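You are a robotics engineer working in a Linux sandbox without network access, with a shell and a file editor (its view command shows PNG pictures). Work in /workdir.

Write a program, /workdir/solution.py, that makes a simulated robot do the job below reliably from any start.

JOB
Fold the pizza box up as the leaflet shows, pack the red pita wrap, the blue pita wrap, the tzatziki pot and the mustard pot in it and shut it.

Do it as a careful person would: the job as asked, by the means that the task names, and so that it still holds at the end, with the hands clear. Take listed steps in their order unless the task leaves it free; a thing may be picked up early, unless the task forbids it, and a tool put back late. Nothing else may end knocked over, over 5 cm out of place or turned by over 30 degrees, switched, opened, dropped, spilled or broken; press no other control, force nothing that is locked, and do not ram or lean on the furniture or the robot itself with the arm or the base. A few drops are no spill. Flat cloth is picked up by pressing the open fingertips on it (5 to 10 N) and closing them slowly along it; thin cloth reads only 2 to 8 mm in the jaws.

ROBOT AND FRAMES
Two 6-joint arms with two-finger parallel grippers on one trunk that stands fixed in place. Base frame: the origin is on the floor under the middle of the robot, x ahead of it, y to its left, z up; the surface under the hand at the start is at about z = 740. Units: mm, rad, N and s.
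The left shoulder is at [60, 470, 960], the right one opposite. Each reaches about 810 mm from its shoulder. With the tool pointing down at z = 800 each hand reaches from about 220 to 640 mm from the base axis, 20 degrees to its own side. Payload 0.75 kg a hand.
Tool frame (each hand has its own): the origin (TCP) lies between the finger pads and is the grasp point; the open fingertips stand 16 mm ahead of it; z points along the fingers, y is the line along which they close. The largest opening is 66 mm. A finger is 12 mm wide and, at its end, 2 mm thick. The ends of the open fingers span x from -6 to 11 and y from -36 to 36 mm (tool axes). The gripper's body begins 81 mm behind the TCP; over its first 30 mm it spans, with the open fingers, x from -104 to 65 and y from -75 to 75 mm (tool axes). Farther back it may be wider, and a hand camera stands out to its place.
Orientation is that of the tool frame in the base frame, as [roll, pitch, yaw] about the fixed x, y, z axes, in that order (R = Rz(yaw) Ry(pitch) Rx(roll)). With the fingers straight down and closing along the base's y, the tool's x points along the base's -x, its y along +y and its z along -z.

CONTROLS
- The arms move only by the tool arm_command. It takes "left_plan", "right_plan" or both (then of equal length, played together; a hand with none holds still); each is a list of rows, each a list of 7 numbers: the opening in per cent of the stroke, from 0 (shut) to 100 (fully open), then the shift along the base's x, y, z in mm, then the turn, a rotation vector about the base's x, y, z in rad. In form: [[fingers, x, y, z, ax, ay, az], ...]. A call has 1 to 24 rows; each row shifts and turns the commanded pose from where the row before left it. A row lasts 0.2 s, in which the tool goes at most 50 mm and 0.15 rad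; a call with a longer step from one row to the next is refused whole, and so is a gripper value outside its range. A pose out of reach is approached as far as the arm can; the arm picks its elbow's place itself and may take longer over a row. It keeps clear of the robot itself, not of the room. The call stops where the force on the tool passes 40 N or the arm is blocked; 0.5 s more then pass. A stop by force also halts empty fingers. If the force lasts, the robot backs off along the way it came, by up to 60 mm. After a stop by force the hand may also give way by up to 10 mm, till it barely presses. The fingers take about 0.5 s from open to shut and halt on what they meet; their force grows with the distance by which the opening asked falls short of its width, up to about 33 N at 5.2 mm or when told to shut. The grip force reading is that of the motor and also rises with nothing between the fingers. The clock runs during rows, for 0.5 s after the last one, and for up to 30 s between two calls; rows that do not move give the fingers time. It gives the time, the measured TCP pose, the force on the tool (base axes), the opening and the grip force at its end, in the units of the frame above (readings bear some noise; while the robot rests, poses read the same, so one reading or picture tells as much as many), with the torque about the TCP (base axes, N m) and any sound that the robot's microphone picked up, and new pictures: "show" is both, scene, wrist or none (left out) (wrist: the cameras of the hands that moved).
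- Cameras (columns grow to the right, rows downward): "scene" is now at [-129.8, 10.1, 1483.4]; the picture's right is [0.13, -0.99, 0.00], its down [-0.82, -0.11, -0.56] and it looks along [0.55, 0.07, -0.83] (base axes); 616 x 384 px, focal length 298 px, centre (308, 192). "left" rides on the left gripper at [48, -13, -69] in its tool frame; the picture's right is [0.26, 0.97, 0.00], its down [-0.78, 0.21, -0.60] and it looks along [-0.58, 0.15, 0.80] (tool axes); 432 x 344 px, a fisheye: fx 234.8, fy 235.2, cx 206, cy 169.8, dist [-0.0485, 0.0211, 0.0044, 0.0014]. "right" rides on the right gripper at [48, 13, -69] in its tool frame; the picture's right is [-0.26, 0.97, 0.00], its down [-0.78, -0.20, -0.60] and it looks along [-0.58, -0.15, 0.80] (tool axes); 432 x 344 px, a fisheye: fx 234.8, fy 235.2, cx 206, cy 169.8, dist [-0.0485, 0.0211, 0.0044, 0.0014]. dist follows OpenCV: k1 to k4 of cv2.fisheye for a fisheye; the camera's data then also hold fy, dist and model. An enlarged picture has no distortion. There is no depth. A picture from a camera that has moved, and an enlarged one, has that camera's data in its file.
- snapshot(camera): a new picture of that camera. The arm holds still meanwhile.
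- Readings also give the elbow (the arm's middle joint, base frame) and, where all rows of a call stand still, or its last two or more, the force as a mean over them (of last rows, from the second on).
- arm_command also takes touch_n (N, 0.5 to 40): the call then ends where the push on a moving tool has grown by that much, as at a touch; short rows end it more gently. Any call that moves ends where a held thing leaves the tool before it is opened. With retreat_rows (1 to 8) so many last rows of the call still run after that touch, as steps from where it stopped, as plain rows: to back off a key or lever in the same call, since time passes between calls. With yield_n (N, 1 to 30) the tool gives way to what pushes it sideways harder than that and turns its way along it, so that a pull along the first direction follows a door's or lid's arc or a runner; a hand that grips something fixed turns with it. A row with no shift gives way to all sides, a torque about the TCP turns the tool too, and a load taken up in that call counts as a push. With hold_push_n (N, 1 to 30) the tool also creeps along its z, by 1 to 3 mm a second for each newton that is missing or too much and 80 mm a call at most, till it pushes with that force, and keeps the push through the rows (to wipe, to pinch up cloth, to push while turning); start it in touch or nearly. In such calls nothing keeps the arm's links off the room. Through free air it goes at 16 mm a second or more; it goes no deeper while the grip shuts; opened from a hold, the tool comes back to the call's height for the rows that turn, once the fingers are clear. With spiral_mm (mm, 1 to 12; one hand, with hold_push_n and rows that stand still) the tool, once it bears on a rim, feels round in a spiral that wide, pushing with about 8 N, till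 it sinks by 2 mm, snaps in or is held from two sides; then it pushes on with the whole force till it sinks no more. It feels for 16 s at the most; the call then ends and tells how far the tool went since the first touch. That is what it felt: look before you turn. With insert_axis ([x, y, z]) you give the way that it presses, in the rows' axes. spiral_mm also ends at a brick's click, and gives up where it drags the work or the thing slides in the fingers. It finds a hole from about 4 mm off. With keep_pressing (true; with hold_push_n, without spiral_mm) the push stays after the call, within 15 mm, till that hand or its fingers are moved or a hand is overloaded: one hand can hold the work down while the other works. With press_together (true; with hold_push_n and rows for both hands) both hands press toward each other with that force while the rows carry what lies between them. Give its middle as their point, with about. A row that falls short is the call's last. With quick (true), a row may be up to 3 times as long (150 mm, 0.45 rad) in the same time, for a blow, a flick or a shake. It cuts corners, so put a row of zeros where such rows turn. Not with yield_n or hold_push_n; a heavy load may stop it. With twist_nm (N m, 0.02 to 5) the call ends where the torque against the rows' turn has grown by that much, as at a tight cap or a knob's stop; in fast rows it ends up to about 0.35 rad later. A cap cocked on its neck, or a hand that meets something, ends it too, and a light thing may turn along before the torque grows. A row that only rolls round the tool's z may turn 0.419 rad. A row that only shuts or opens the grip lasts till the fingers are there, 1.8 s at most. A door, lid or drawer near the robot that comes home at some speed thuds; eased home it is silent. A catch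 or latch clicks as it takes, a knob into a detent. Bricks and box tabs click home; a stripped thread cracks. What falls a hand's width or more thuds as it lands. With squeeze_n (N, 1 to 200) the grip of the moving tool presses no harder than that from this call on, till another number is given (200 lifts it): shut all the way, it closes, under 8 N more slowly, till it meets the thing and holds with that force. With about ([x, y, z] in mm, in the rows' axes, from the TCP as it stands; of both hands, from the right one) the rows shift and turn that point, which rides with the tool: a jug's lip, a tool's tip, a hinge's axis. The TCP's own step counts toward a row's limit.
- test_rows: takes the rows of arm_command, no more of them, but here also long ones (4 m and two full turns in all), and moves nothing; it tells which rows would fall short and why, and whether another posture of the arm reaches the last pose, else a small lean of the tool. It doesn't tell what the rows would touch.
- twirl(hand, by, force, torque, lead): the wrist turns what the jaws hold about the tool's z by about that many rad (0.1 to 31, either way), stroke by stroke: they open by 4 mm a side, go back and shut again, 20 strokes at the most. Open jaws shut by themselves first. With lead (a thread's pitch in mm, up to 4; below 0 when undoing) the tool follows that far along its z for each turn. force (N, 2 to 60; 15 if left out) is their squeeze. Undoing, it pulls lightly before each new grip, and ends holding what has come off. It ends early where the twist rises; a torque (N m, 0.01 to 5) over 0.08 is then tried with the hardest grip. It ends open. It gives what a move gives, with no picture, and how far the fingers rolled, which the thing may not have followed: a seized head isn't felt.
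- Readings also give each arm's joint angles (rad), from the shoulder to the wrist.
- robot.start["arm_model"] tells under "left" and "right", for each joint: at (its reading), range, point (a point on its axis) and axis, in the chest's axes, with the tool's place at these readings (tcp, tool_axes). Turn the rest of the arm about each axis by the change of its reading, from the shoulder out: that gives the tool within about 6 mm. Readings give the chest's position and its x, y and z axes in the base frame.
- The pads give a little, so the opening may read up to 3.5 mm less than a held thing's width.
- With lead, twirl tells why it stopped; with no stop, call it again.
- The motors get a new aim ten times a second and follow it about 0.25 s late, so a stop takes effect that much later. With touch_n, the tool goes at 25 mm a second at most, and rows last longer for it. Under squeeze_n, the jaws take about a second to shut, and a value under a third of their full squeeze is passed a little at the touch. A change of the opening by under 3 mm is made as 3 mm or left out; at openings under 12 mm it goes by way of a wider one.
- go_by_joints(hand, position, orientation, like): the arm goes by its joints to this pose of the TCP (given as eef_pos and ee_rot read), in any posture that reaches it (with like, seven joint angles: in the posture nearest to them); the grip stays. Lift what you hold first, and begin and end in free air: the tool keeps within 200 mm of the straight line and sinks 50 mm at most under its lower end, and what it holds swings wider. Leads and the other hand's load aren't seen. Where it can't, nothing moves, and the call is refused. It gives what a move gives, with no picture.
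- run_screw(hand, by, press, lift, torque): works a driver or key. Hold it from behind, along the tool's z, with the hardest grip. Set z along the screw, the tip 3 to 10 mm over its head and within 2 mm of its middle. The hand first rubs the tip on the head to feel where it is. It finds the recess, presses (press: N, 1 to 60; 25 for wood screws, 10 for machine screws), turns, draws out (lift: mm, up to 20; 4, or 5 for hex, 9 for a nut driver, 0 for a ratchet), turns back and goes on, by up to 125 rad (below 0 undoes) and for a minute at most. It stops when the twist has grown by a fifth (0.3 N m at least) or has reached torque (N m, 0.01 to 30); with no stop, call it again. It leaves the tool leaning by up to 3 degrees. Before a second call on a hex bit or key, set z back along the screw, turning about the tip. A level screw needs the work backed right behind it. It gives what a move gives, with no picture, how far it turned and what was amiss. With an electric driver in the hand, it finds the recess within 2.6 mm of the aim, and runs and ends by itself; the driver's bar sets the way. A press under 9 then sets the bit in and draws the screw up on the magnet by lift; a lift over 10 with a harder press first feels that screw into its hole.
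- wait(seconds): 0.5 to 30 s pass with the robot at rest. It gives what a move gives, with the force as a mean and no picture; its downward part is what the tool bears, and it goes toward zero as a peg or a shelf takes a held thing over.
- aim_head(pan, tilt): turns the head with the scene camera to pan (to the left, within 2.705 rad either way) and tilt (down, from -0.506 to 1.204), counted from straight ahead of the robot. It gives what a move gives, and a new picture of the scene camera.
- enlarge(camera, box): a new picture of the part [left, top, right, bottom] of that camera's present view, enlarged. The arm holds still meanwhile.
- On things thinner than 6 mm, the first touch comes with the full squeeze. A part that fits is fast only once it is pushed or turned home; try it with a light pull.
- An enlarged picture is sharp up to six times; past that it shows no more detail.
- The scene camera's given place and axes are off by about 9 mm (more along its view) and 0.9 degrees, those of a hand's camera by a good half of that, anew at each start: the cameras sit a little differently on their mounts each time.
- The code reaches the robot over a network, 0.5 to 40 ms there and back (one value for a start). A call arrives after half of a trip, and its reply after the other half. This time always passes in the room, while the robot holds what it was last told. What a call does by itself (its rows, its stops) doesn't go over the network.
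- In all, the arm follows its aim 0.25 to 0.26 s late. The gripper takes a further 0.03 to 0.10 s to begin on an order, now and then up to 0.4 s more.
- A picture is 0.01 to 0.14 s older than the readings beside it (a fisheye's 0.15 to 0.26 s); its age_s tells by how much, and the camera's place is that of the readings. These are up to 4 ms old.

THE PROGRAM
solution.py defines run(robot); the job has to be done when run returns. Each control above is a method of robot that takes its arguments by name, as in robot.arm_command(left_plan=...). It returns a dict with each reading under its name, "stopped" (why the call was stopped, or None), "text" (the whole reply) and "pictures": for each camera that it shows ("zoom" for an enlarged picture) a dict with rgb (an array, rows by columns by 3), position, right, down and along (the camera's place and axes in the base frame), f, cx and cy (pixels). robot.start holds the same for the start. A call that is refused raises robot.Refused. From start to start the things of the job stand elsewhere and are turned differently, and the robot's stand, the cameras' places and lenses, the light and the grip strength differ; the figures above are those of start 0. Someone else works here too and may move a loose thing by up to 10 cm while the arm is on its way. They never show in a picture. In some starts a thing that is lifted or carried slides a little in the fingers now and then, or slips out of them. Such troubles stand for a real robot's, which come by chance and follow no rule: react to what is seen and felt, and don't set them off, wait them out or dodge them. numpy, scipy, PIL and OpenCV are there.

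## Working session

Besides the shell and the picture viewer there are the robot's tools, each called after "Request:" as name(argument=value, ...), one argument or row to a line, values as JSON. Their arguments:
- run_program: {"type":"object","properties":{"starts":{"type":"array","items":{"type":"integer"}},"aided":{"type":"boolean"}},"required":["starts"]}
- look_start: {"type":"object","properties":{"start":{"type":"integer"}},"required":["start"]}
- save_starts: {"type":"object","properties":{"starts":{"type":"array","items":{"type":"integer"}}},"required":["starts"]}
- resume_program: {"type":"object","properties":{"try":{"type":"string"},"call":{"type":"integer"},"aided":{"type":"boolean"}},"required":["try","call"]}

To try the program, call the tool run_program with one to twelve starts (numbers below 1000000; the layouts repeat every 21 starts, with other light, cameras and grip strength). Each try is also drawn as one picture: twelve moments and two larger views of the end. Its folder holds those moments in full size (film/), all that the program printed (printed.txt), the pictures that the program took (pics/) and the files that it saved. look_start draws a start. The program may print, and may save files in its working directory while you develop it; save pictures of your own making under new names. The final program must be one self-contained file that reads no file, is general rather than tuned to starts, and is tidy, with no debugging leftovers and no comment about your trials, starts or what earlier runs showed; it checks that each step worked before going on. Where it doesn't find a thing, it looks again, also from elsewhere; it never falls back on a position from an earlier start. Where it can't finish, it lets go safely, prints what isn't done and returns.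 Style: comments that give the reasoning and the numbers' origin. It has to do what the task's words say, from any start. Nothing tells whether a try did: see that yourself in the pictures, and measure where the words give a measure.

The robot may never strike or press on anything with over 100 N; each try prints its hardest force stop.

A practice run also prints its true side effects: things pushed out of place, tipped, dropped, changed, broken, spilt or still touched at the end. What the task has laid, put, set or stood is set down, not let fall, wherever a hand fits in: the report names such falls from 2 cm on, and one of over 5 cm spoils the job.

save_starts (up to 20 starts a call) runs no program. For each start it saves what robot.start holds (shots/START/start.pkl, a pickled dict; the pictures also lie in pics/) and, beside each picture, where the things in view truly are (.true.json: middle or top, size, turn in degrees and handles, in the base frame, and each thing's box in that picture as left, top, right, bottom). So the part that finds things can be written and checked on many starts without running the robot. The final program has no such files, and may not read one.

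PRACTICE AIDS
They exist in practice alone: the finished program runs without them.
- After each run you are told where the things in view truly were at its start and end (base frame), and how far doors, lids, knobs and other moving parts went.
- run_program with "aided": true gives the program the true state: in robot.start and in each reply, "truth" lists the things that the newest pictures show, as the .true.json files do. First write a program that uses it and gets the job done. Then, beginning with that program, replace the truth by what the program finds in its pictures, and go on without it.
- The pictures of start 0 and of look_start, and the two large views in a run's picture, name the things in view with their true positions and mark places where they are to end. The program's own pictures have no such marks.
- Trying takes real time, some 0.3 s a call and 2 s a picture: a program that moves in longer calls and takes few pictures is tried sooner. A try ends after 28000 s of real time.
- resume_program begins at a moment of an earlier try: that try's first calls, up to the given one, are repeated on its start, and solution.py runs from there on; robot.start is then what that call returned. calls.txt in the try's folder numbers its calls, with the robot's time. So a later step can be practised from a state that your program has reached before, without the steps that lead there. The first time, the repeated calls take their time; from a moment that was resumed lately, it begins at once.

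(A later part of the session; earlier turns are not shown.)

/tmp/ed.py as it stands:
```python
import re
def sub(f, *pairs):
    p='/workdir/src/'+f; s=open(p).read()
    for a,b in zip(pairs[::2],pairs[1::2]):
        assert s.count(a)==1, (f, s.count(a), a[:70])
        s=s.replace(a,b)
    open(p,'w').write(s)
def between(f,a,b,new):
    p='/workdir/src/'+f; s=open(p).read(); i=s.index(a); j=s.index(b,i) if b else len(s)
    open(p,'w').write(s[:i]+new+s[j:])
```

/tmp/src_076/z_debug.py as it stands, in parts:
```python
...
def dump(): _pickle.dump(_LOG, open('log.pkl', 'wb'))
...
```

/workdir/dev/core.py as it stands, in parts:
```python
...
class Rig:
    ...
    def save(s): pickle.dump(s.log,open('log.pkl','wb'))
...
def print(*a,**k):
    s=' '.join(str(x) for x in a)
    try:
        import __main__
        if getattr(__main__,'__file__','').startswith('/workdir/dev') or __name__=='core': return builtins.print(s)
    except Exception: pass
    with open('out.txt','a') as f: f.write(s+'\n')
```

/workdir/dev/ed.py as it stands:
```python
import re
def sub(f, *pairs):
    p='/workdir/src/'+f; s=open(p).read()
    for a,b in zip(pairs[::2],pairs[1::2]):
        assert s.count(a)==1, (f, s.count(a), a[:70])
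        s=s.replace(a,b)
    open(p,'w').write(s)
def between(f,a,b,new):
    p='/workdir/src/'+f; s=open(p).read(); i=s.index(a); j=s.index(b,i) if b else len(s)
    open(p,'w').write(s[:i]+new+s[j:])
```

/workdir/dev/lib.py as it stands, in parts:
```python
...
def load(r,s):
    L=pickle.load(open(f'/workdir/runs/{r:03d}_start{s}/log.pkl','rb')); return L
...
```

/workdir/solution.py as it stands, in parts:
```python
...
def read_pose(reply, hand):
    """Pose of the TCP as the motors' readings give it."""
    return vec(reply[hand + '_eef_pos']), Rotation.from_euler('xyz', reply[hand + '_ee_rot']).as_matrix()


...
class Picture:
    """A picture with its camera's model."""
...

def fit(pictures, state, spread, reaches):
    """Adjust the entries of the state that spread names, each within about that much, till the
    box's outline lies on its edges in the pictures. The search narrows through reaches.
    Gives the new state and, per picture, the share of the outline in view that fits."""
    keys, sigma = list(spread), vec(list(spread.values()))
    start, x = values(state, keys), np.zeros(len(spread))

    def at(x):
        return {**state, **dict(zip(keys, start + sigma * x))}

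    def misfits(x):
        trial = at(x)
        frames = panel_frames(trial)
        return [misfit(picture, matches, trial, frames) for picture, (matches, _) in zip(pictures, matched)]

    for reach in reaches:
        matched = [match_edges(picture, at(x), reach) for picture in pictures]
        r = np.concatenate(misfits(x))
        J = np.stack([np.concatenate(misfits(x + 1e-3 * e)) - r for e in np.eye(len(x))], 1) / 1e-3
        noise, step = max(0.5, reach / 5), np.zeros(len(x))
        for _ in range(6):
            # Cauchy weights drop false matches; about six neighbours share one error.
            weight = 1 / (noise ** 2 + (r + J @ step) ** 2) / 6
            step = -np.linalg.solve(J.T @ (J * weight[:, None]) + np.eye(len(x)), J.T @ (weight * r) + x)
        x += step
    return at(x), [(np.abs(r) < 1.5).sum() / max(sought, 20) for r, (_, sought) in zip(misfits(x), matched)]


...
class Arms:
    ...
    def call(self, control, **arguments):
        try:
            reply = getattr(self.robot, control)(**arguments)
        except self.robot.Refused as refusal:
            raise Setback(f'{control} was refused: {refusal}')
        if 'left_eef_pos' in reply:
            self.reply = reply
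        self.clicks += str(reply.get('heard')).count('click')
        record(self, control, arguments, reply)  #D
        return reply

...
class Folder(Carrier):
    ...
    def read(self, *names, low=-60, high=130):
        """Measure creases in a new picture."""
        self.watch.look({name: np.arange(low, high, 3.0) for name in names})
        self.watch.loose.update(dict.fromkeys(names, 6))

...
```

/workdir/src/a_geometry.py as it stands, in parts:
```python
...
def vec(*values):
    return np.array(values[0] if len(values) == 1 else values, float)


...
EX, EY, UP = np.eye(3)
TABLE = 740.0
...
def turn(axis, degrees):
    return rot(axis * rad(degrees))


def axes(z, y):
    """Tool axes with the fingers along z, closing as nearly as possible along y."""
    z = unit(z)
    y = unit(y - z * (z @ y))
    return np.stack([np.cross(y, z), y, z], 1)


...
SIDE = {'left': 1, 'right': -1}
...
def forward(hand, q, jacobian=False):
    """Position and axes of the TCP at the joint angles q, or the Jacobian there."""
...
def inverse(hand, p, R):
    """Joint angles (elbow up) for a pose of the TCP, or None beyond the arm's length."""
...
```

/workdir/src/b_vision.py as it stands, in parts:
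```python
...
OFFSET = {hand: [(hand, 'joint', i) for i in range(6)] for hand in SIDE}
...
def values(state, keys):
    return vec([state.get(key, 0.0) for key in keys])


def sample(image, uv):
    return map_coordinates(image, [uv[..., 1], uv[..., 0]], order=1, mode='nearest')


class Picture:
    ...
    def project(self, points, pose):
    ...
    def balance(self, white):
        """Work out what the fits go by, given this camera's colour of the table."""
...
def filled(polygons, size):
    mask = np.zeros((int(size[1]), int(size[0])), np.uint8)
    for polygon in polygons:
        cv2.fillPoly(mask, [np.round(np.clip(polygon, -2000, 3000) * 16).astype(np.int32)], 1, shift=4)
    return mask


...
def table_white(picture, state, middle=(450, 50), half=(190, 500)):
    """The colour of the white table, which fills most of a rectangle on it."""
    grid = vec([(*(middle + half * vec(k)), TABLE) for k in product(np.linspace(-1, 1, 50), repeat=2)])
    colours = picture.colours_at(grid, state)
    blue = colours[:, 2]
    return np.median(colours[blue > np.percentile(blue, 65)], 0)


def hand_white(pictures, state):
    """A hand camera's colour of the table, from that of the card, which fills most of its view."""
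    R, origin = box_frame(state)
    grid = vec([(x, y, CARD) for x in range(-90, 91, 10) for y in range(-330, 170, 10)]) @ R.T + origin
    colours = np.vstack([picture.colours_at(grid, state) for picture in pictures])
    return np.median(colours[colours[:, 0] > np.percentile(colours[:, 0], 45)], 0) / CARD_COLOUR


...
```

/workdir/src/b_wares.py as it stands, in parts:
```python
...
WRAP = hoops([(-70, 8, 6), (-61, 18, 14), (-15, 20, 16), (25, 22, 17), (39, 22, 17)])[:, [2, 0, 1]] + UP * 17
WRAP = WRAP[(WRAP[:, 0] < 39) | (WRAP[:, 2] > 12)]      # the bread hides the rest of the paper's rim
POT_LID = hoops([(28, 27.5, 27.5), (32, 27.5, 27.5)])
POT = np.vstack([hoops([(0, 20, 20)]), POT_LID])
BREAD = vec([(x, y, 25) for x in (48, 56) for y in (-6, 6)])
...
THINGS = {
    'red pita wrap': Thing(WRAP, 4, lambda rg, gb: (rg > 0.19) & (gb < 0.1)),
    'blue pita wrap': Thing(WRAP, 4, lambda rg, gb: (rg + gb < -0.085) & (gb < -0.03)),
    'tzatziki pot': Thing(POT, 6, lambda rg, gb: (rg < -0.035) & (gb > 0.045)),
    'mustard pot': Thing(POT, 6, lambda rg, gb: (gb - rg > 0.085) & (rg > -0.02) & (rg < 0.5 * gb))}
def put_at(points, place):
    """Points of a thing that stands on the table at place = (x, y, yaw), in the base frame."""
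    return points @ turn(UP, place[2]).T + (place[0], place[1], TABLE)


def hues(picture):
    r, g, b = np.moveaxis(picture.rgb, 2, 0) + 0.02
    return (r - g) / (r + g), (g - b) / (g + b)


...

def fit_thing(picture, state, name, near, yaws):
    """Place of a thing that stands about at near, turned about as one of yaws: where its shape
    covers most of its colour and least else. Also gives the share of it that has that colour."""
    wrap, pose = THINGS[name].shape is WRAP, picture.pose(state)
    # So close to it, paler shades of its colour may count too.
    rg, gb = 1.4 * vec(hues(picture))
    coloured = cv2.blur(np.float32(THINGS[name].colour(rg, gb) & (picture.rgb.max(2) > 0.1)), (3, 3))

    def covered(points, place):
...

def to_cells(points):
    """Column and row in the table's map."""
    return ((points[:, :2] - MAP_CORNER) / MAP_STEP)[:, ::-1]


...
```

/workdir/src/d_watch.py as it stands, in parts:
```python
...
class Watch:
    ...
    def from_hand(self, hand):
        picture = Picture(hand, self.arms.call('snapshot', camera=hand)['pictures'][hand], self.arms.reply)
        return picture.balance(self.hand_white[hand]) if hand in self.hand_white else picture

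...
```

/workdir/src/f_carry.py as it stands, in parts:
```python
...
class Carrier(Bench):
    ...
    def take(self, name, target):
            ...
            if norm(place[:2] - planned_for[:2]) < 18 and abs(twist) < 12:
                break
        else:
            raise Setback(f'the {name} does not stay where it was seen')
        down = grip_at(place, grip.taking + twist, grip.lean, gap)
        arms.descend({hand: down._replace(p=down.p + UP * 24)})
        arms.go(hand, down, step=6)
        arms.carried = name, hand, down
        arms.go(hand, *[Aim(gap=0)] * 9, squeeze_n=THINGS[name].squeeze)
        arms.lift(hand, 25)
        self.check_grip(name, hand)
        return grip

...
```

```bash
cd /workdir; cat > dev/held.py <<'EOF'
import sys,re
for s in sys.argv[2:]:
    print('---',s); line=''
    for l in open(f'/workdir/runs/{int(sys.argv[1]):03d}_start{s}/out.txt'):
        l=re.sub(r' +',' ',l.strip()); n=l.split()[0]
        if '== carry' in l: print(line); line=n+' '+l.split()[4]+' '+l.split()[-1]+':'
        elif ' wrist ' in l: m=re.search(r'(left|right) (\(.*?\)).*err (\[.*?\])',l); line+=f' {m[2]}' if m else ''
        elif 'held g=' in l:
            m=re.search(r'g=(\S+) F=(\S+) (?:in=\[(.*?)\] tilt=(\S+))?',l); line+=f' | {float(m[1]):.0f} F{m[2]} '+(','.join(f'{float(x):.0f}' for x in m[3].split())+f' t{m[4]}' if m[3] else 'unseen')
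        elif 'SETBACK' in l: line+=' !!'+l.split('SETBACK')[1][:22].replace('stopped in ','')+(' LEFT' if 'left the tool' in l else '')
    print(line)
EOF
python3 dev/held.py 89 106 114 105 108
```

```text
--- 106

#100 red 4: (-40, -10) | 40 F2.7 -3,-2,10 t12 !! the left hand cannot 
#115 blue 4: (0, 0) | 39 F2.4 -1,5,2 t0 | 39 F2.2 -5,-1,2 t1 | 39 F2.9 -6,-2,2 t1
#134 red 4: (-30, -15) !! no hand can carry the
#141 blue 4: (0, 0) | 39 F2.1 4,3,3 t1 | 39 F2.5 3,1,4 t0 | 39 F2.7 5,2,3 t1
#159 red 4: !! no hand can carry the
#162 blue 4: (0, 0) | 39 F2.6 5,3,3 t0 | 39 F2.7 4,2,4 t0 | 39 F2.6 6,3,3 t0
#180 red 6: !! no hand can carry the
#183 blue 6: (0, 0) | 37 F5.0 4,3,2 t0 | 37 F5.3 4,2,2 t0 | 37 F4.9 5,2,2 t0
#201 red 6: !! no hand can carry the
#204 blue 6: (0, 0) | 38 F4.2 5,3,2 t0 | 38 F3.9 4,1,3 t0 | 38 F4.1 4,2,3 t0
#222 red 6: !! no hand can carry the
#225 blue 6: (0, 0) | 37 F4.6 4,3,4 t0 | 37 F4.6 3,2,4 t0 | 37 F4.6 5,2,3 t1
#243 red 4: !! no hand can carry the
#246 blue 4: (0, 0) | 39 F3.1 5,3,3 t0 | 39 F2.4 4,1,3 t0 | 39 F2.7 5,2,3 t0
#264 red 6: !! no hand can carry the
#267 blue 6: (0, 0) | 37 F5.3 5,3,3 t0 | 37 F5.1 4,1,3 t0 | 37 F5.7 6,2,3 t0
--- 114

#97 red 4: (0, 0) | 39 F3.1 9,8,2 t0 | 39 F3.0 9,1,5 t0 | 39 F2.6 12,3,3 t0
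#115 blue 4: (0, 0) | 38 F5.4 2,3,25 t1 !! row 7 (rig LEFT
#129 red 4: (0, 0) | 39 F3.1 13,3,3 t0 | 39 F3.0 10,2,5 t0 | 39 F3.1 13,3,4 t0
#147 blue 4: (0, 0) | 39 F8.4 -4,3,18 t46 | 36 F3.8 -2,3,22 t46 | 36 F4.4 -5,3,23 t46
#165 red 4: (0, 0) | 38 F3.3 13,3,3 t0 | 39 F3.2 9,1,5 t0 | 39 F3.2 12,3,3 t0
#183 blue 4: (0, 0) | 41 F7.2 -2,4,19 t46 !! row 5 (rig LEFT
#197 red 6: (0, 0) | 36 F5.3 11,3,3 t0 | 37 F5.6 8,1,8 t1 | 37 F5.5 11,3,7 t1
#215 blue 6: (0, 0) | 38 F3.8 -2,3,4 t0 | 38 F4.3 1,3,7 t1 | 38 F4.6 -2,3,8 t1
#233 red 6: (0, 0) | 36 F5.7 9,3,-1 t0 | 36 F6.0 6,1,1 t0 | 36 F5.7 10,2,-0 t0
#251 blue 6: (0, 0) | 38 F4.1 -1,2,5 t0 | 38 F4.4 1,3,3 t0 | 38 F4.2 -2,3,4 t0
#269 red 6: (0, 0) | 37 F5.7 10,2,1 t0 | 37 F5.5 7,2,3 t0 | 37 F5.8 10,3,1 t1
#287 blue 6: (0, 0) | 36 F6.2 4,3,4 t0 | 36 F5.3 6,3,2 t0 | 36 F5.3 4,2,4 t0
#305 red 4: (0, 0) | 39 F2.7 10,3,-0 t0 | 39 F2.9 7,1,2 t1 | 39 F3.4 11,3,0 t1
#323 blue 4: (0, 0) | 38 F4.2 1,3,16 t0 | 38 F3.9 4,3,14 t0 | 38 F3.4 1,3,15 t0
#341 red 6: (0, 0) | 37 F5.2 11,3,3 t0 | 37 F5.4 8,1,4 t0 | 37 F5.8 12,3,3 t0
#359 blue 6: (0, 0) | 38 F3.7 -3,4,5 t6 | 38 F4.1 -0,4,4 t6 | 38 F4.0 -4,4,5 t6
--- 105

#97 red 4: (40, 0) | 39 F2.7 2,9,6 t1 | 39 F2.5 1,-7,8 t8 | 39 F2.6 1,-10,8 t12
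#115 blue 4: (0, 0) | 38 F4.1 -1,5,1 t0 | 38 F4.8 2,4,2 t0 | 38 F4.1 1,4,1 t1
#133 red 4: (0, 0) | 39 F2.4 -1,9,4 t0 | 39 F3.1 -1,8,4 t0 | 39 F2.6 -1,9,3 t0
#151 blue 4: (0, 0) | 39 F3.5 5,4,2 t0 | 39 F2.8 5,4,2 t0 | 39 F3.2 4,4,3 t0
#169 red 4: (0, 0) | 38 F3.4 1,9,4 t0 | 38 F4.0 0,8,3 t0 | 38 F3.6 1,9,4 t0
#187 blue 4: (0, 0) | 39 F3.3 4,4,3 t0 | 39 F3.8 5,4,4 t0 | 39 F2.9 3,4,3 t0
#205 red 6: (0, 0) | 38 F4.4 1,10,2 t0 | 38 F4.7 0,8,3 t0 | 38 F4.7 0,10,3 t0
#223 blue 6: (0, 0) | 37 F5.2 2,4,1 t0 | 37 F5.9 2,4,2 t0 | 37 F5.2 2,4,1 t1
#241 red 6: (0, 0) | 37 F5.3 1,9,1 t0 | 37 F5.9 1,7,2 t0 | 37 F5.3 2,10,2 t0
#259 blue 6: (0, 0) | 37 F4.9 5,4,3 t0 | 37 F4.8 5,4,3 t0 | 37 F4.9 5,4,3 t0
#277 red 6: (0, 0) | 37 F4.4 -0,9,4 t0 | 37 F4.1 -2,8,4 t0 | 37 F4.4 -1,10,4 t0
#295 blue 6: (0, 0) | 37 F4.8 2,4,3 t0 | 37 F5.1 3,4,3 t0 | 37 F4.9 2,3,3 t0
#313 red 4: (0, 0) | 39 F2.4 0,9,3 t0 | 39 F2.7 -1,8,3 t0 | 39 F2.6 0,10,3 t1
#331 blue 4: (0, 0) | 37 F5.4 -0,4,3 t0 | 37 F5.4 1,4,3 t0 | 37 F5.2 1,4,3 t1
#349 red 6: (0, 0) | 37 F5.7 -2,9,4 t0 | 37 F5.1 -3,8,4 t0 | 37 F5.7 -2,9,4 t0
#367 blue 6: (0, 0) | 37 F5.2 3,4,3 t0 | 37 F5.3 4,4,3 t0 | 37 F5.5 3,3,3 t0
--- 108

#97 red 4: (-15, 0) | 39 F3.2 -6,2,4 t0 | 39 F2.4 -6,1,2 t0 | 39 F2.3 -5,2,4 t0
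#115 blue 4: (0, 0) | 39 F2.1 3,0,1 t0 | 39 F2.9 -0,1,0 t0 | 39 F2.6 -2,2,1 t0
#133 red 4: (0, 0) | 39 F2.5 -1,2,-0 t0 | 39 F2.9 -2,1,3 t0 | 39 F2.2 -1,2,4 t1
#151 blue 4: (0, 0) | 39 F3.1 -4,2,0 t0 | 39 F2.8 -3,2,0 t1 | 39 F3.0 -5,2,0 t0
#169 red 4: (0, 0) | 39 F3.0 0,1,0 t0 | 39 F2.3 -0,0,-1 t1 | 39 F2.7 0,2,-0 t0
#187 blue 4: (0, 0) | 39 F2.7 -2,3,3 t0 | 39 F2.8 -1,2,3 t1 | 39 F2.8 -2,2,2 t1
#205 red 6: (0, 0) | 36 F5.7 0,1,-1 t0 | 36 F5.3 -1,1,-1 t1 | 36 F5.1 -0,2,0 t0
#223 blue 6: (0, 0) | 37 F4.4 -1,3,3 t0 | 37 F4.8 -1,2,3 t0 | 37 F4.6 -2,3,4 t0
#241 red 6: (0, 0) | 39 F0.8 1,1,6 t0 | 38 F3.3 2,1,12 t0 | 38 F3.2 2,2,13 t0
#259 blue 6: (0, 0) | 38 F3.5 -3,3,17 t1 | 37 F4.0 -2,2,17 t0 | 37 F4.1 -3,2,17 t1
#277 red 6: (0, 0) | 37 F4.9 1,2,0 t1 | 37 F5.3 1,1,-1 t1 | 37 F5.2 2,1,1 t1
#295 blue 6: (0, 0) | 37 F4.3 -1,2,4 t0 | 37 F4.4 -2,2,4 t1 | 37 F3.9 -2,3,4 t1
#313 red 4: (0, 0) | 38 F3.2 1,0,2 t0 | 38 F3.4 1,0,5 t0 | 38 F3.6 0,2,6 t0
#331 blue 4: (0, 0) | 38 F3.2 -3,2,1 t0 | 38 F3.5 -3,2,1 t0 | 38 F3.1 -3,2,1 t0
#349 red 6: (0, 0) | 36 F6.5 2,1,1 t0 | 36 F5.8 1,1,-0 t0 | 36 F5.9 2,2,1 t0
#367 blue 6: (0, 0) | 36 F5.5 -2,2,1 t0 | 36 F5.5 -1,1,7 t0 | 36 F5.8 -2,3,7 t0
```

```bash
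cd /workdir; cat > dev/heldset.py <<'EOF'
"""held pictures of the slip experiments with the true pose in the tool frame"""
import pickle, re, sys
sys.path.insert(0, '/workdir')
from solution import *
def held_set(run, starts):
    out = []
    for s in starts:
        L = pickle.load(open(f'/workdir/runs/{run:03d}_start{s}/log.pkl', 'rb'))
        M = None; name = None
        for l in open(f'/workdir/runs/{run:03d}_start{s}/out.txt'):
            n = int(l.split()[0][1:])
            if '== carry' in l: name = ' '.join(l.split()[4:7])
            if ' wrist ' in l: before = n
            if 'held' in l and 'g=' in l:
                e = L[n-1]; hand, d = next(iter(e['r']['pictures'].items()))
                rep = lambda n: next(x['r'] for x in L[n-1::-1] if x and 'left_eef_pos' in x['r'])
                t = next((x for x in e['r'].get('truth', []) if x['name'] == name), None)
                out.append(dict(s=s, n=n, name=name, hand=hand, pic=Picture(hand, d, rep(n)), state=e['state'], t=t, reply=rep(n), L=L, before=before))
    return out
EOF
cat > /tmp/t3.py <<'EOF'
exec(open('/workdir/dev/heldset.py').read())
from PIL import Image, ImageDraw
H = held_set(89, [106, 114, 105, 108]); print(len(H), H[0]['t'])
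pick = [h for h in H if (h['s'], h['n']) in []]
sel = []
for h in H:
    t = h['t']
    if t and (t['tilt'] > 5): sel.append(h)
sel = sel[:9] + [H[1], H[25], H[-2], H[-20], H[-26], H[22], H[70]]
W=324; out = Image.new('RGB', (W*4, 258*4))
for i, h in enumerate(sel[:16]):
    im = Image.fromarray(h['pic'].data['rgb']).resize((W, 258)); p, R = read_pose(h['reply'], h['hand'])
    ImageDraw.Draw(im).text((4,4), f"{h['s']} #{h['n']} t{h['t']['tilt']}", fill='yellow'); out.paste(im, (W*(i%4), 258*(i//4)))
out.save('/workdir/v/a.png')
EOF
python3 /tmp/t3.py
```

```text
165 {'name': 'red pita wrap', 'centre': [671.0, 246.0, 771.0], 'size': [44.0, 136.0, 34.0], 'yaw': 6.0, 'tilt': 12, 'foot_top_z': [739.0, 802.0]}
```

View /workdir/v/a.png

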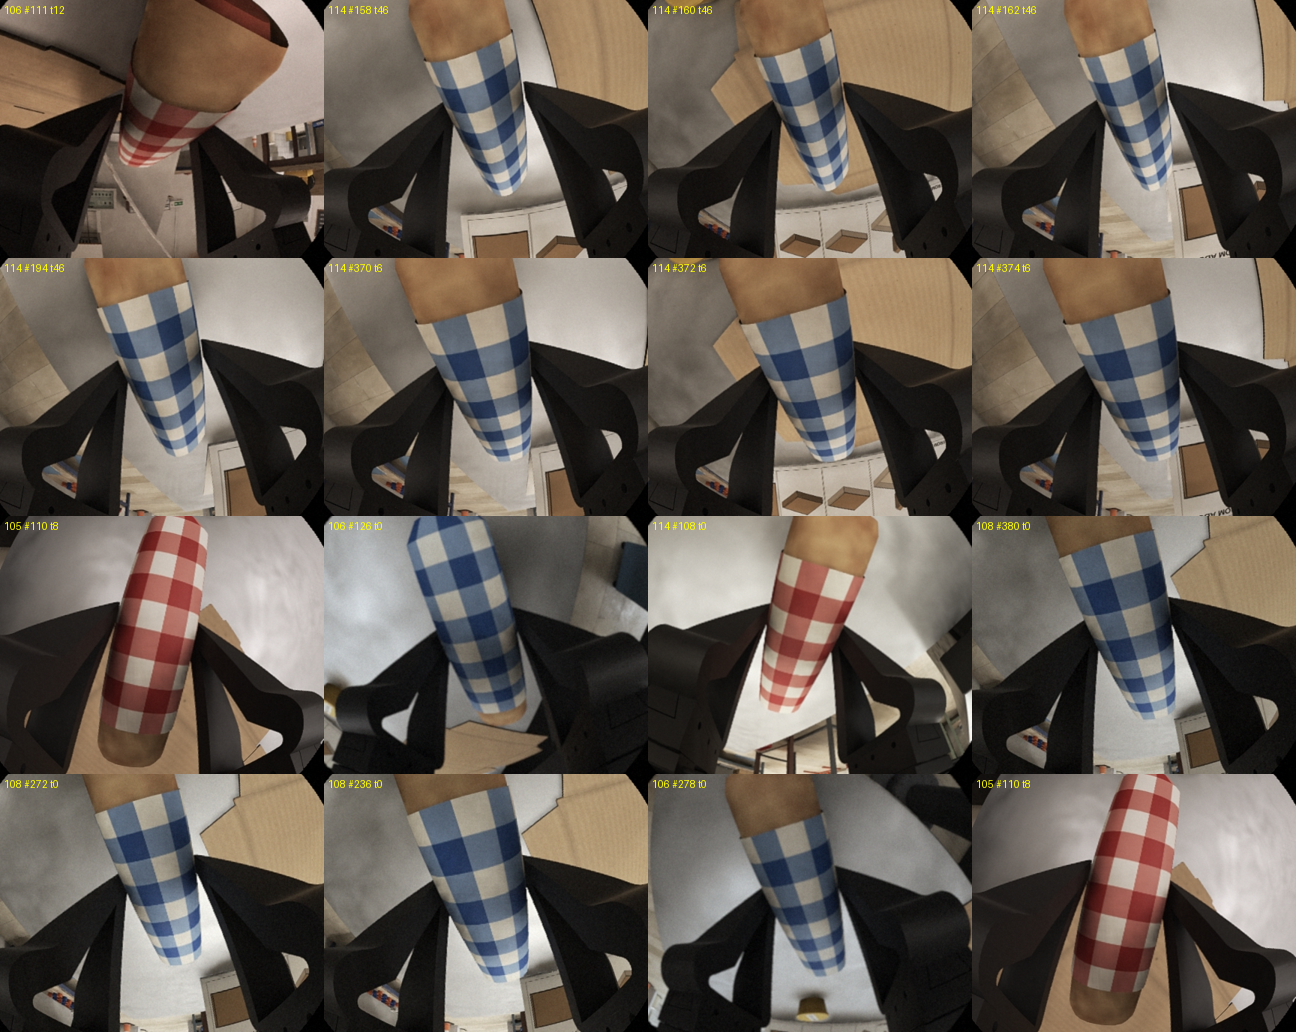

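```bash
cd /workdir; cat > /tmp/e.py <<'EOF'
exec(open('/workdir/dev/ed.py').read())
between('b_wares.py', "def fit_thing(", "def to_cells", '''def colour_probe(picture, state, name):
    """A function that gives, for the pixels that a set of points covers, which have a thing's colour."""
    # So close to it, paler shades of its colour may count too.
    mask = THINGS[name].colour(*1.4 * vec(hues(picture))) & (picture.rgb.max(2) > 0.1)
    coloured, pose = cv2.blur(np.float32(mask), (3, 3)), picture.pose(state)

    def covered(points):
        hull = cv2.convexHull(np.float32(picture.project(points, pose)))
        return coloured[filled([hull[:, 0]], picture.size) > 0]

    return covered


def best_cover(covered, parts, guess):
    """The three numbers near a guess at which parts(numbers) cover most of the colour and least
    else, and how well they do. Over half of a wrap's paper is coloured."""
    def cost(numbers):
        return sum((0.35 - covered(part)).sum() for part in parts(numbers))

    for reach in (15, 4):
        options = {'initial_simplex': guess + reach * np.eye(4, 3), 'xatol': 0.3, 'fatol': 9}
        guess = minimize(cost, guess, method='Nelder-Mead', options=options).x
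    return guess, -cost(guess)


def fit_thing(picture, state, name, near, yaws):
    """Place of a thing that stands about at near, turned about as one of yaws. Also gives the share
    of it that has its colour."""
    wrap, covered, gb = THINGS[name].shape is WRAP, colour_probe(picture, state, name), 1.4 * hues(picture)[1]

    def parts(place):
        # A pot's side may lie in deep shade, so its lid counts once more.
        return [put_at(part, place) for part in ([WRAP] if wrap else [POT, POT_LID])]

    def merit(found):
        # Of the two ways round that a wrap may lie, the right one has brown bread at its end.
        bread = sample(gb, picture.project(put_at(BREAD, found[0]), picture.pose(state)))
        return found[1] * (1 + np.clip(bread, 0, 0.2).mean())

    best, _ = max((best_cover(covered, parts, vec(*near, yaw)) for yaw in (yaws if wrap else [0])), key=merit)
    inside = covered(parts(best)[0])
    return best, inside.sum() / max(len(inside), 1)


def slipped(points, slip):
    """Points of a held thing in tool axes after a slip: a swing about the jaws' closing line in
    degrees, then a shift across the pads and one along the fingers."""
    return points @ turn(EY, slip[0]).T + (slip[1], 0, slip[2])


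def fit_slip(picture, state, name, points, p, R):
    """How a wrap has slipped in a hand at the pose p, R since it lay at these points in its axes."""
    covered = colour_probe(picture, state, name)
    return max((best_cover(covered, lambda slip: [slipped(points, slip) @ R.T + p], vec(swing, 0, 4))
                for swing in range(-75, 76, 25)), key=lambda found: found[1])[0]


''')
EOF
python3 /tmp/e.py; bash dev/mk.sh; cat > /tmp/t3.py <<'EOF'
exec(open('/workdir/dev/heldset.py').read())
import time
from multiprocessing import Pool
H = held_set(int(sys.argv[1]), sys.argv[2:])
def white(s, hand):
    L = next(h['L'] for h in H if h['s']==s); rep = lambda n: next(x['r'] for x in L[n::-1] if x and 'left_eef_pos' in x['r'])
    pics = [Picture(hand, e['r']['pictures'][hand], rep(i)) for i, e in enumerate(L[:96]) if e['name']=='snapshot' and e['kw']['camera']==hand]
    return hand_white(pics, L[-1]['state'])
Wh = {(s, hand): white(s, hand) for s in sys.argv[2:] for hand in SIDE}
def one(i):
    h = H[i]; L = h['L']; st = h['state']; hand = h['hand']; t = h['t']
    # the grip: the call with squeeze_n before
    k = next(k for k in range(h['n']-1, 0, -1) if L[k]['kw'].get('squeeze_n') in (4, 5, 6, 7))
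    dp, dR = L[k]['aim'][hand][:2]
    e = L[h['before']-1]; P = Picture(hand, e['r']['pictures'][hand], next(x['r'] for x in L[h['before']-1::-1] if 'left_eef_pos' in x['r']))
    t0 = next(x for x in e['r']['truth'] if x['name']==h['name'])
    P.balance(table_white(P, st, t0['centre'][:2], (100,100)))
    place, _ = fit_thing(P, st, h['name'], t0['centre'][:2], [t0['yaw']+90, t0['yaw']-90])
    local = (put_at(WRAP, place) - dp) @ dR
    p, R = forward(hand, inverse(hand, *read_pose(h['reply'], hand)) + values(st, OFFSET[hand]))
    t1=time.time(); slip = fit_slip(h['pic'].balance(Wh[h['s'], hand]), st, h['name'], local, p, R)
    c = slipped(((vec(*place[:2], TABLE+17) - dp) @ dR)[None], slip)[0]
    true = (vec(t['centre']) - p) @ R if t else vec(0,0,0)
    low = (slipped(local, slip) @ R.T + p)[:,2].min()
    return h['s'], h['n'], slip, c, true, t and t['tilt'], low - t['foot_top_z'][0] if t else 0, time.time()-t1
with Pool(2) as P: out = P.map(one, range(len(H)))
pickle.dump(out, open('/tmp/slips.pkl','wb'))
for o in out:
    if abs(o[2][0])>7 or o[2][2]>7 or o[4][2]>8 or (o[5] or 0)>5 or abs(o[6])>7: print(*o[:6], f'low err {o[6]:.0f}')
E = np.array([o[3]-o[4] for o in out]); print('err', E.mean(0), E.std(0), 'swing', np.percentile([o[2][0] for o in out],[2,10,50,90,98]), 'low', np.percentile([o[6] for o in out],[2,10,50,90,98]), 'time', np.mean([o[7] for o in out]))
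EOF
time python3 /tmp/t3.py 89 106 114 105 108
```

```text
106 111 [ -6.  -29.2  22.3] [-30.2  -0.2  26.6] [-3.1 -2.5  9.7] 12 low err 17
106 152 [-9.2 -2.   9.3] [-2.6 -0.2 13.3] [4.2 2.9 2.6] 1 low err -13
106 154 [-10.1  -2.3   9. ] [-3.  -0.2 13. ] [3.4 1.2 4. ] 0 low err -13
106 156 [-9.4 -1.6  9.5] [-2.2 -0.2 13.4] [4.8 2.2 3. ] 1 low err -13
106 173 [-9.5 -2.4  8.6] [-2.3  0.1 12.7] [4.7 2.8 2.9] 0 low err -14
106 175 [-10.4  -3.2   9.6] [-3.2  0.1 13.7] [3.9 1.8 3.5] 0 low err -14
106 177 [-8.4 -2.2  9.8] [-2.   0.1 13.9] [5.6 3.1 2.7] 0 low err -15
106 194 [-8.9 -3.2 10.2] [-3.9 -0.2 14.1] [4.2 2.7 1.5] 0 low err -16
106 196 [-11.1  -2.6  11.1] [-3.5 -0.2 15. ] [4.  1.8 2.4] 0 low err -17
106 198 [-9.8 -1.7 10.3] [-2.6 -0.2 14.2] [5.3 2.5 2.3] 0 low err -16
106 215 [-10.2  -2.6  12.3] [-4.3  0.2 16. ] [4.6 2.7 2. ] 0 low err -18
106 217 [-12.   -3.   11.7] [-4.8  0.2 15.4] [3.6 1.3 2.6] 0 low err -18
106 219 [-11.3  -1.8  11.8] [-3.6  0.2 15.5] [4.1 2.5 2.9] 0 low err -17
106 236 [-12.1  -2.8  13.1] [-4.9 -0.2 16.7] [3.5 2.8 3.6] 0 low err -18
106 238 [-10.5  -3.6  13.1] [-5.7 -0.2 16.8] [3.1 1.6 3.7] 0 low err -17
106 240 [-9.9 -1.7 11.3] [-3.7 -0.2 15.1] [4.7 2.4 3.2] 1 low err -15
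106 257 [-8.9 -2.5  8.5] [-2.4  0.1 12.5] [5.  2.7 2.8] 0 low err -13
106 259 [-10.   -3.1   9.8] [-3.1  0.1 13.8] [3.8 1.1 3.3] 0 low err -13
106 261 [-9.4 -2.2  9.8] [-2.1  0.1 13.9] [4.9 2.3 3.4] 0 low err -14
106 278 [-10.7  -2.3  12.7] [-3.  -0.2 16.6] [5.4 2.6 3.2] 0 low err -18
106 280 [-10.6  -2.4  11.7] [-3.2 -0.2 15.6] [3.7 1.4 3.2] 0 low err -17
106 282 [-10.6  -1.6  11.5] [-2.3 -0.2 15.5] [6.5 2.3 2.9] 0 low err -16
114 110 [189.8 -29.6   8.6] [-31.5  -0.1   4.9] [8.8 1.2 4.6] 0 low err -7
114 126 [-7.3 -0.1 31.7] [ 0.6 -0.1 35.9] [ 1.8  3.1 25.4] 1 low err -12
114 142 [191.2 -29.4   9. ] [-30.5   0.1   5.1] [9.8 1.6 4.8] 0 low err -8
114 158 [  1.5 -11.4  20.2] [-11.6   0.5  24.2] [-4.5  2.8 18.4] 46 low err 12
114 160 [ -3.8 -11.2  31.3] [-11.7   0.5  35.3] [-2.1  2.8 21.6] 46 low err 1
114 162 [ -3.3 -12.5  31.6] [-13.    0.5  35.6] [-5.1  2.6 22.8] 46 low err 2
114 178 [189.6 -30.1  10.1] [-30.8  -0.    6.1] [9.3 1.  5.1] 0 low err -7
114 194 [-3.4 -4.  16.5] [-3.  -0.1 20.6] [-1.8  3.6 18.7] 46 low err 8
114 210 [-1.6 -5.   6.1] [-4.6 -0.1 10.1] [7.6 1.1 8.4] 1 low err -1
114 226 [-5.1  2.6  6.5] [-2.   0.2 10.1] [-1.6  3.1  4. ] 0 low err -8
114 228 [-7.3  1.3 13.3] [-3.5  0.2 16.7] [1.  3.2 6.9] 1 low err -12
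114 230 [-6.7  0.8 13.1] [-3.8  0.2 16.5] [-2.5  2.8  7.7] 1 low err -9
114 262 [-5.6 -2.1  5.6] [-2.6 -0.1  9.6] [-1.4  2.4  4.7] 0 low err -7
114 264 [-5.3 -1.7  5.5] [-2.2 -0.1  9.5] [1.1 3.3 3.3] 0 low err -8
114 266 [-6.5 -2.3  6.8] [-2.9 -0.1 10.8] [-2.1  3.3  4.4] 0 low err -9
114 298 [-7.1  3.   7.1] [ 4.2 -0.1 11.3] [3.9 3.3 3.8] 0 low err -10
114 300 [-6.7  3.2  7.7] [ 4.4 -0.1 11.9] [6.1 3.  2.2] 0 low err -12
114 302 [-8.3  2.7  7.8] [ 3.8 -0.1 12. ] [3.5 2.3 3.8] 0 low err -12
114 334 [-7.7 -0.2 19.6] [ 1.1  0.2 23.8] [ 1.3  3.3 15.7] 0 low err -11
114 336 [-9.6 -0.6 21.8] [ 0.5  0.2 26. ] [ 3.7  3.4 14.2] 0 low err -16
114 338 [-9.1 -0.4 20.2] [ 0.7  0.2 24.4] [ 1.4  3.1 15.3] 0 low err -13
114 370 [ 2.  -9.9  6.5] [-8.9 -0.  10.4] [-3.2  3.5  5.2] 6 low err 3
114 372 [ 3.8 -9.8  7.1] [-8.7 -0.  11. ] [-0.3  3.7  3.9] 6 low err -1
114 374 [  3.6 -10.6   7. ] [-9.5 -0.  11. ] [-3.7  3.5  5. ] 6 low err 1
105 108 [ 8.3 -4.  -2.3] [-3.8 -0.   1.4] [2.  8.8 5.7] 1 low err -3
105 110 [14.  -6.   0.4] [-5.4 -0.   4.1] [ 1.1 -7.2  8.5] 8 low err 3
105 112 [16.4 -6.2  1.5] [-5.5 -0.   5.2] [ 0.8 -9.6  8.5] 12 low err 6
105 126 [-11.4  -0.5   6.4] [-1.3  0.  10.3] [-1.4  4.7  1. ] 0 low err -14
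105 128 [-9.3 -0.5  7.6] [-1.2  0.  11.5] [1.5 4.  1.6] 0 low err -13
105 130 [-9.1 -0.5  6.5] [-1.2  0.  10.4] [0.8 4.  1.1] 1 low err -12
105 162 [-9.1  5.7  7.3] [ 4.6 -0.6 11.2] [5.2 3.8 2.2] 0 low err -12
105 164 [-8.8  5.3  7.3] [ 4.2 -0.6 11.2] [5.3 4.3 2.2] 0 low err -11
105 166 [-10.1   5.5   8. ] [ 4.4 -0.6 11.9] [4.3 3.7 2.7] 0 low err -13
105 184 [186.5 -20.8   6.9] [-25.5   0.3   3.4] [1.  9.4 3.8] 0 low err -4
105 198 [-9.8  3.6  9.2] [ 2.9  0.  13.1] [3.7 4.1 2.8] 0 low err -14
105 200 [-10.2   3.3   8.1] [ 2.6  0.  12.1] [4.7 4.  3.8] 0 low err -12
105 202 [-8.5  3.4  7.3] [ 2.9  0.  11.3] [3.1 4.1 3.3] 0 low err -11
105 234 [-10.7   0.1   7.3] [-0.5 -0.2 11.2] [1.5 3.7 0.9] 0 low err -14
105 236 [-10.8   0.3   9.1] [-0.4 -0.2 13. ] [1.9 3.7 1.6] 0 low err -16
105 238 [-10.2   0.2   8.3] [-0.5 -0.2 12.3] [1.5 4.  1. ] 1 low err -14
105 270 [-9.   3.5  8.6] [ 3.9  0.2 12.8] [5.  4.4 3. ] 0 low err -12
105 272 [-10.8   3.7  10.8] [ 4.   0.2 14.9] [5.2 4.2 3.3] 0 low err -15
105 274 [-9.   3.6 10.3] [ 4.   0.2 14.4] [5.2 3.9 3.3] 0 low err -14
105 292 [186.6 -24.    7.3] [-27.9   0.2   3.8] [-1.1  9.7  4. ] 0 low err -4
105 306 [-9.7  0.8  8.5] [ 0.   0.1 12.5] [1.7 4.2 3.1] 0 low err -13
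105 308 [-9.9  0.7  9.5] [ 0.   0.1 13.5] [2.9 4.  3.3] 0 low err -14
105 310 [-10.    0.5  10.1] [-0.3  0.1 14. ] [1.7 3.4 2.6] 0 low err -15
105 342 [-10.3  -1.7   9.7] [-2.4 -0.2 13.6] [-0.   3.9  2.6] 0 low err -15
105 344 [-9.7 -1.8 10.4] [-2.4 -0.2 14.4] [0.6 3.8 3.2] 0 low err -15
105 346 [-10.1  -1.5  10.1] [-2.2 -0.2 14. ] [0.6 3.7 2.6] 1 low err -15
105 360 [187.2 -24.9   8.8] [-29.5   0.3   5.4] [-1.5  9.4  3.9] 0 low err -6
105 362 [187.1 -24.4   8.3] [-29.    0.3   4.8] [-3.   7.7  4.4] 0 low err -5
105 364 [187.3 -24.6   8.4] [-29.2   0.3   4.9] [-2.1  9.4  4.3] 0 low err -5
105 378 [-11.2   1.7  11.3] [ 0.9 -0.1 15.2] [2.9 3.9 3. ] 0 low err -17
105 380 [-9.6  1.8  9.2] [ 1.1 -0.1 13.2] [3.5 4.3 3.4] 0 low err -14
105 382 [-8.8  2.1  9.1] [ 1.5 -0.1 13. ] [2.6 3.3 2.6] 0 low err -13
108 112 [-22.4 -28.2  38.8] [-32.5  -0.1  42.1] [-5.2  2.4  3.6] 0 low err -39
108 126 [-5.2  2.3  2.4] [2.8 0.1 6.4] [2.8 0.4 1. ] 0 low err -8
108 148 [ 2.1 -2.9 -6.3] [-2.1  0.2 -2.4] [-1.4  1.7  4.3] 1 low err 8
108 234 [-7.5  2.6  9.9] [ 1.5 -0.  13.8] [-1.3  2.7  3.3] 0 low err -13
108 236 [-7.7  3.5  9.3] [ 2.4 -0.  13.2] [-1.   1.6  3.1] 0 low err -13
108 238 [-9.5  2.5 10.8] [ 1.2 -0.  14.7] [-1.9  2.8  3.5] 0 low err -15
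108 252 [ 1.9  1.4 -8.2] [ 1.4 -0.3 -4.2] [1.4 1.  6.1] 0 low err 11
108 254 [193.5 -30.1  15.9] [-30.9  -0.3  11.9] [ 1.9  0.9 12.1] 0 low err -8
108 256 [2.2 0.6 3. ] [ 0.6 -0.3  7. ] [ 1.8  1.6 12.9] 0 low err 6
108 270 [-7.  -0.2 22.9] [-0.6 -0.2 26.9] [-3.2  2.6 16.6] 1 low err -12
108 272 [-7.9  0.5 25.7] [ 0.  -0.2 29.6] [-1.6  1.7 17.1] 0 low err -16
108 274 [-9.2 -0.6 25.4] [-1.2 -0.2 29.4] [-3.2  2.  16.7] 1 low err -15
108 306 [-8.6  0.6  8.6] [ 1.2 -0.  12.8] [-1.4  1.8  4. ] 0 low err -12
108 308 [-8.5  0.6  9.4] [ 1.2 -0.  13.6] [-1.8  2.   3.8] 1 low err -13
108 310 [-9.  -0.1  9.5] [ 0.5 -0.  13.6] [-2.1  2.8  4. ] 1 low err -13
108 328 [ 1.2  1.9 -5.5] [ 0.9 -0.2 -1.5] [0.4 1.6 6.3] 0 low err 8
108 342 [-4.7  0.5  2.4] [-0.3 -0.1  6.3] [-3.   2.3  0.7] 0 low err -7
108 346 [-5.   0.9  2.8] [ 0.  -0.1  6.8] [-3.   2.2  0.6] 0 low err -7
108 378 [-9.4  0.7  9.3] [ 0.5  0.1 13.3] [-2.2  2.1  1.4] 0 low err -16
108 380 [-11.3   0.9  17.2] [ 0.6  0.1 21.2] [-1.3  1.4  6.8] 0 low err -19
108 382 [-12.7  -0.3  18.2] [-0.8  0.1 22.2] [-2.   2.6  7.2] 0 low err -20
err [-4.8 -3.2  5.2] [9.2 2.8 6.4] swing [-11.8 -10.3  -3.3   2.2 188.9] low [-18.  -15.6  -5.6   3.5   8.2] time 0.16804751193884648
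real	0m21.170s
user	0m38.478s
sys	0m1.493s
```

```bash
cd /workdir; cat > dev/slipdata.py <<'EOF'
exec(open('/workdir/dev/heldset.py').read())
from multiprocessing import Pool
run = int(sys.argv[1]); H = held_set(run, sys.argv[2:])
def white(s, hand):
    L = next(h['L'] for h in H if h['s']==s); rep = lambda n: next(x['r'] for x in L[n::-1] if x and 'left_eef_pos' in x['r'])
    pics = [Picture(hand, e['r']['pictures'][hand], rep(i)) for i, e in enumerate(L[:96]) if e['name']=='snapshot' and e['kw']['camera']==hand]
    return hand_white(pics, L[-1]['state'])
Wh = {(s, hand): white(s, hand) for s in sys.argv[2:] for hand in SIDE}
def one(i):
    h = H[i]; L = h['L']; st = h['state']; hand = h['hand']; t = h['t']
    if not t: return None
    k = next(k for k in range(h['n']-1, 0, -1) if L[k]['kw'].get('squeeze_n') in (4, 5, 6, 7))
    dp, dR = L[k]['aim'][hand][:2]
    e = L[h['before']-1]; P = Picture(hand, e['r']['pictures'][hand], next(x['r'] for x in L[h['before']-1::-1] if 'left_eef_pos' in x['r']))
    t0 = next(x for x in e['r']['truth'] if x['name']==h['name'])
    P.balance(table_white(P, st, t0['centre'][:2], (100,100)))
    place, _ = fit_thing(P, st, h['name'], t0['centre'][:2], [t0['yaw']+90, t0['yaw']-90])
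    p, R = forward(hand, inverse(hand, *read_pose(h['reply'], hand)) + values(st, OFFSET[hand]))
    return dict(s=h['s'], n=h['n'], name=h['name'], hand=hand, data=h['pic'].data, reply={k: v for k, v in h['reply'].items() if k != 'pictures'}, white=Wh[h['s'], hand], state=st, place=place, dp=dp, dR=dR, p=p, R=R, t=t, grip=k)
with Pool(2) as P: out = [o for o in P.map(one, range(len(H))) if o]
pickle.dump(out, open(f'/workdir/dev/slip{run}.pkl','wb')); print(len(out))
EOF
python3 dev/slipdata.py 89 106 114 105 108
cat > /tmp/t4.py <<'EOF'
import sys, pickle; sys.path.insert(0,'/workdir')
from solution import *
from PIL import Image
D = pickle.load(open('/workdir/dev/slip89.pkl','rb'))
pick = [(106,111),(106,152),(114,110),(114,158),(105,184),(108,112),(108,254),(108,382),(105,110),(114,108),(105,126),(108,148)]
out = Image.new('RGB',(324*4,258*3))
for i,k in enumerate(pick):
    d = next(d for d in D if (int(d['s']),d['n'])==k)
    P = Picture(d['hand'], d['data'], d['reply']).balance(d['white'])
    m = THINGS[d['name']].colour(*1.4*vec(hues(P))) & (P.rgb.max(2)>0.1)
    im = d['data']['rgb'].copy(); im[m] = im[m]*0.5 + (0,120,0)
    local = (put_at(WRAP, d['place'])-d['dp'])@d['dR']
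    hull = cv2.convexHull(np.float32(P.project(local@d['R'].T+d['p'], P.pose(d['state'])))).astype(np.int32)
    cv2.polylines(im,[hull],True,(255,255,0),1)
    out.paste(Image.fromarray(im).resize((324,258)),(324*(i%4),258*(i//4)))
out.save('/workdir/v/a.png')
EOF
python3 /tmp/t4.py
```

```text
165
```

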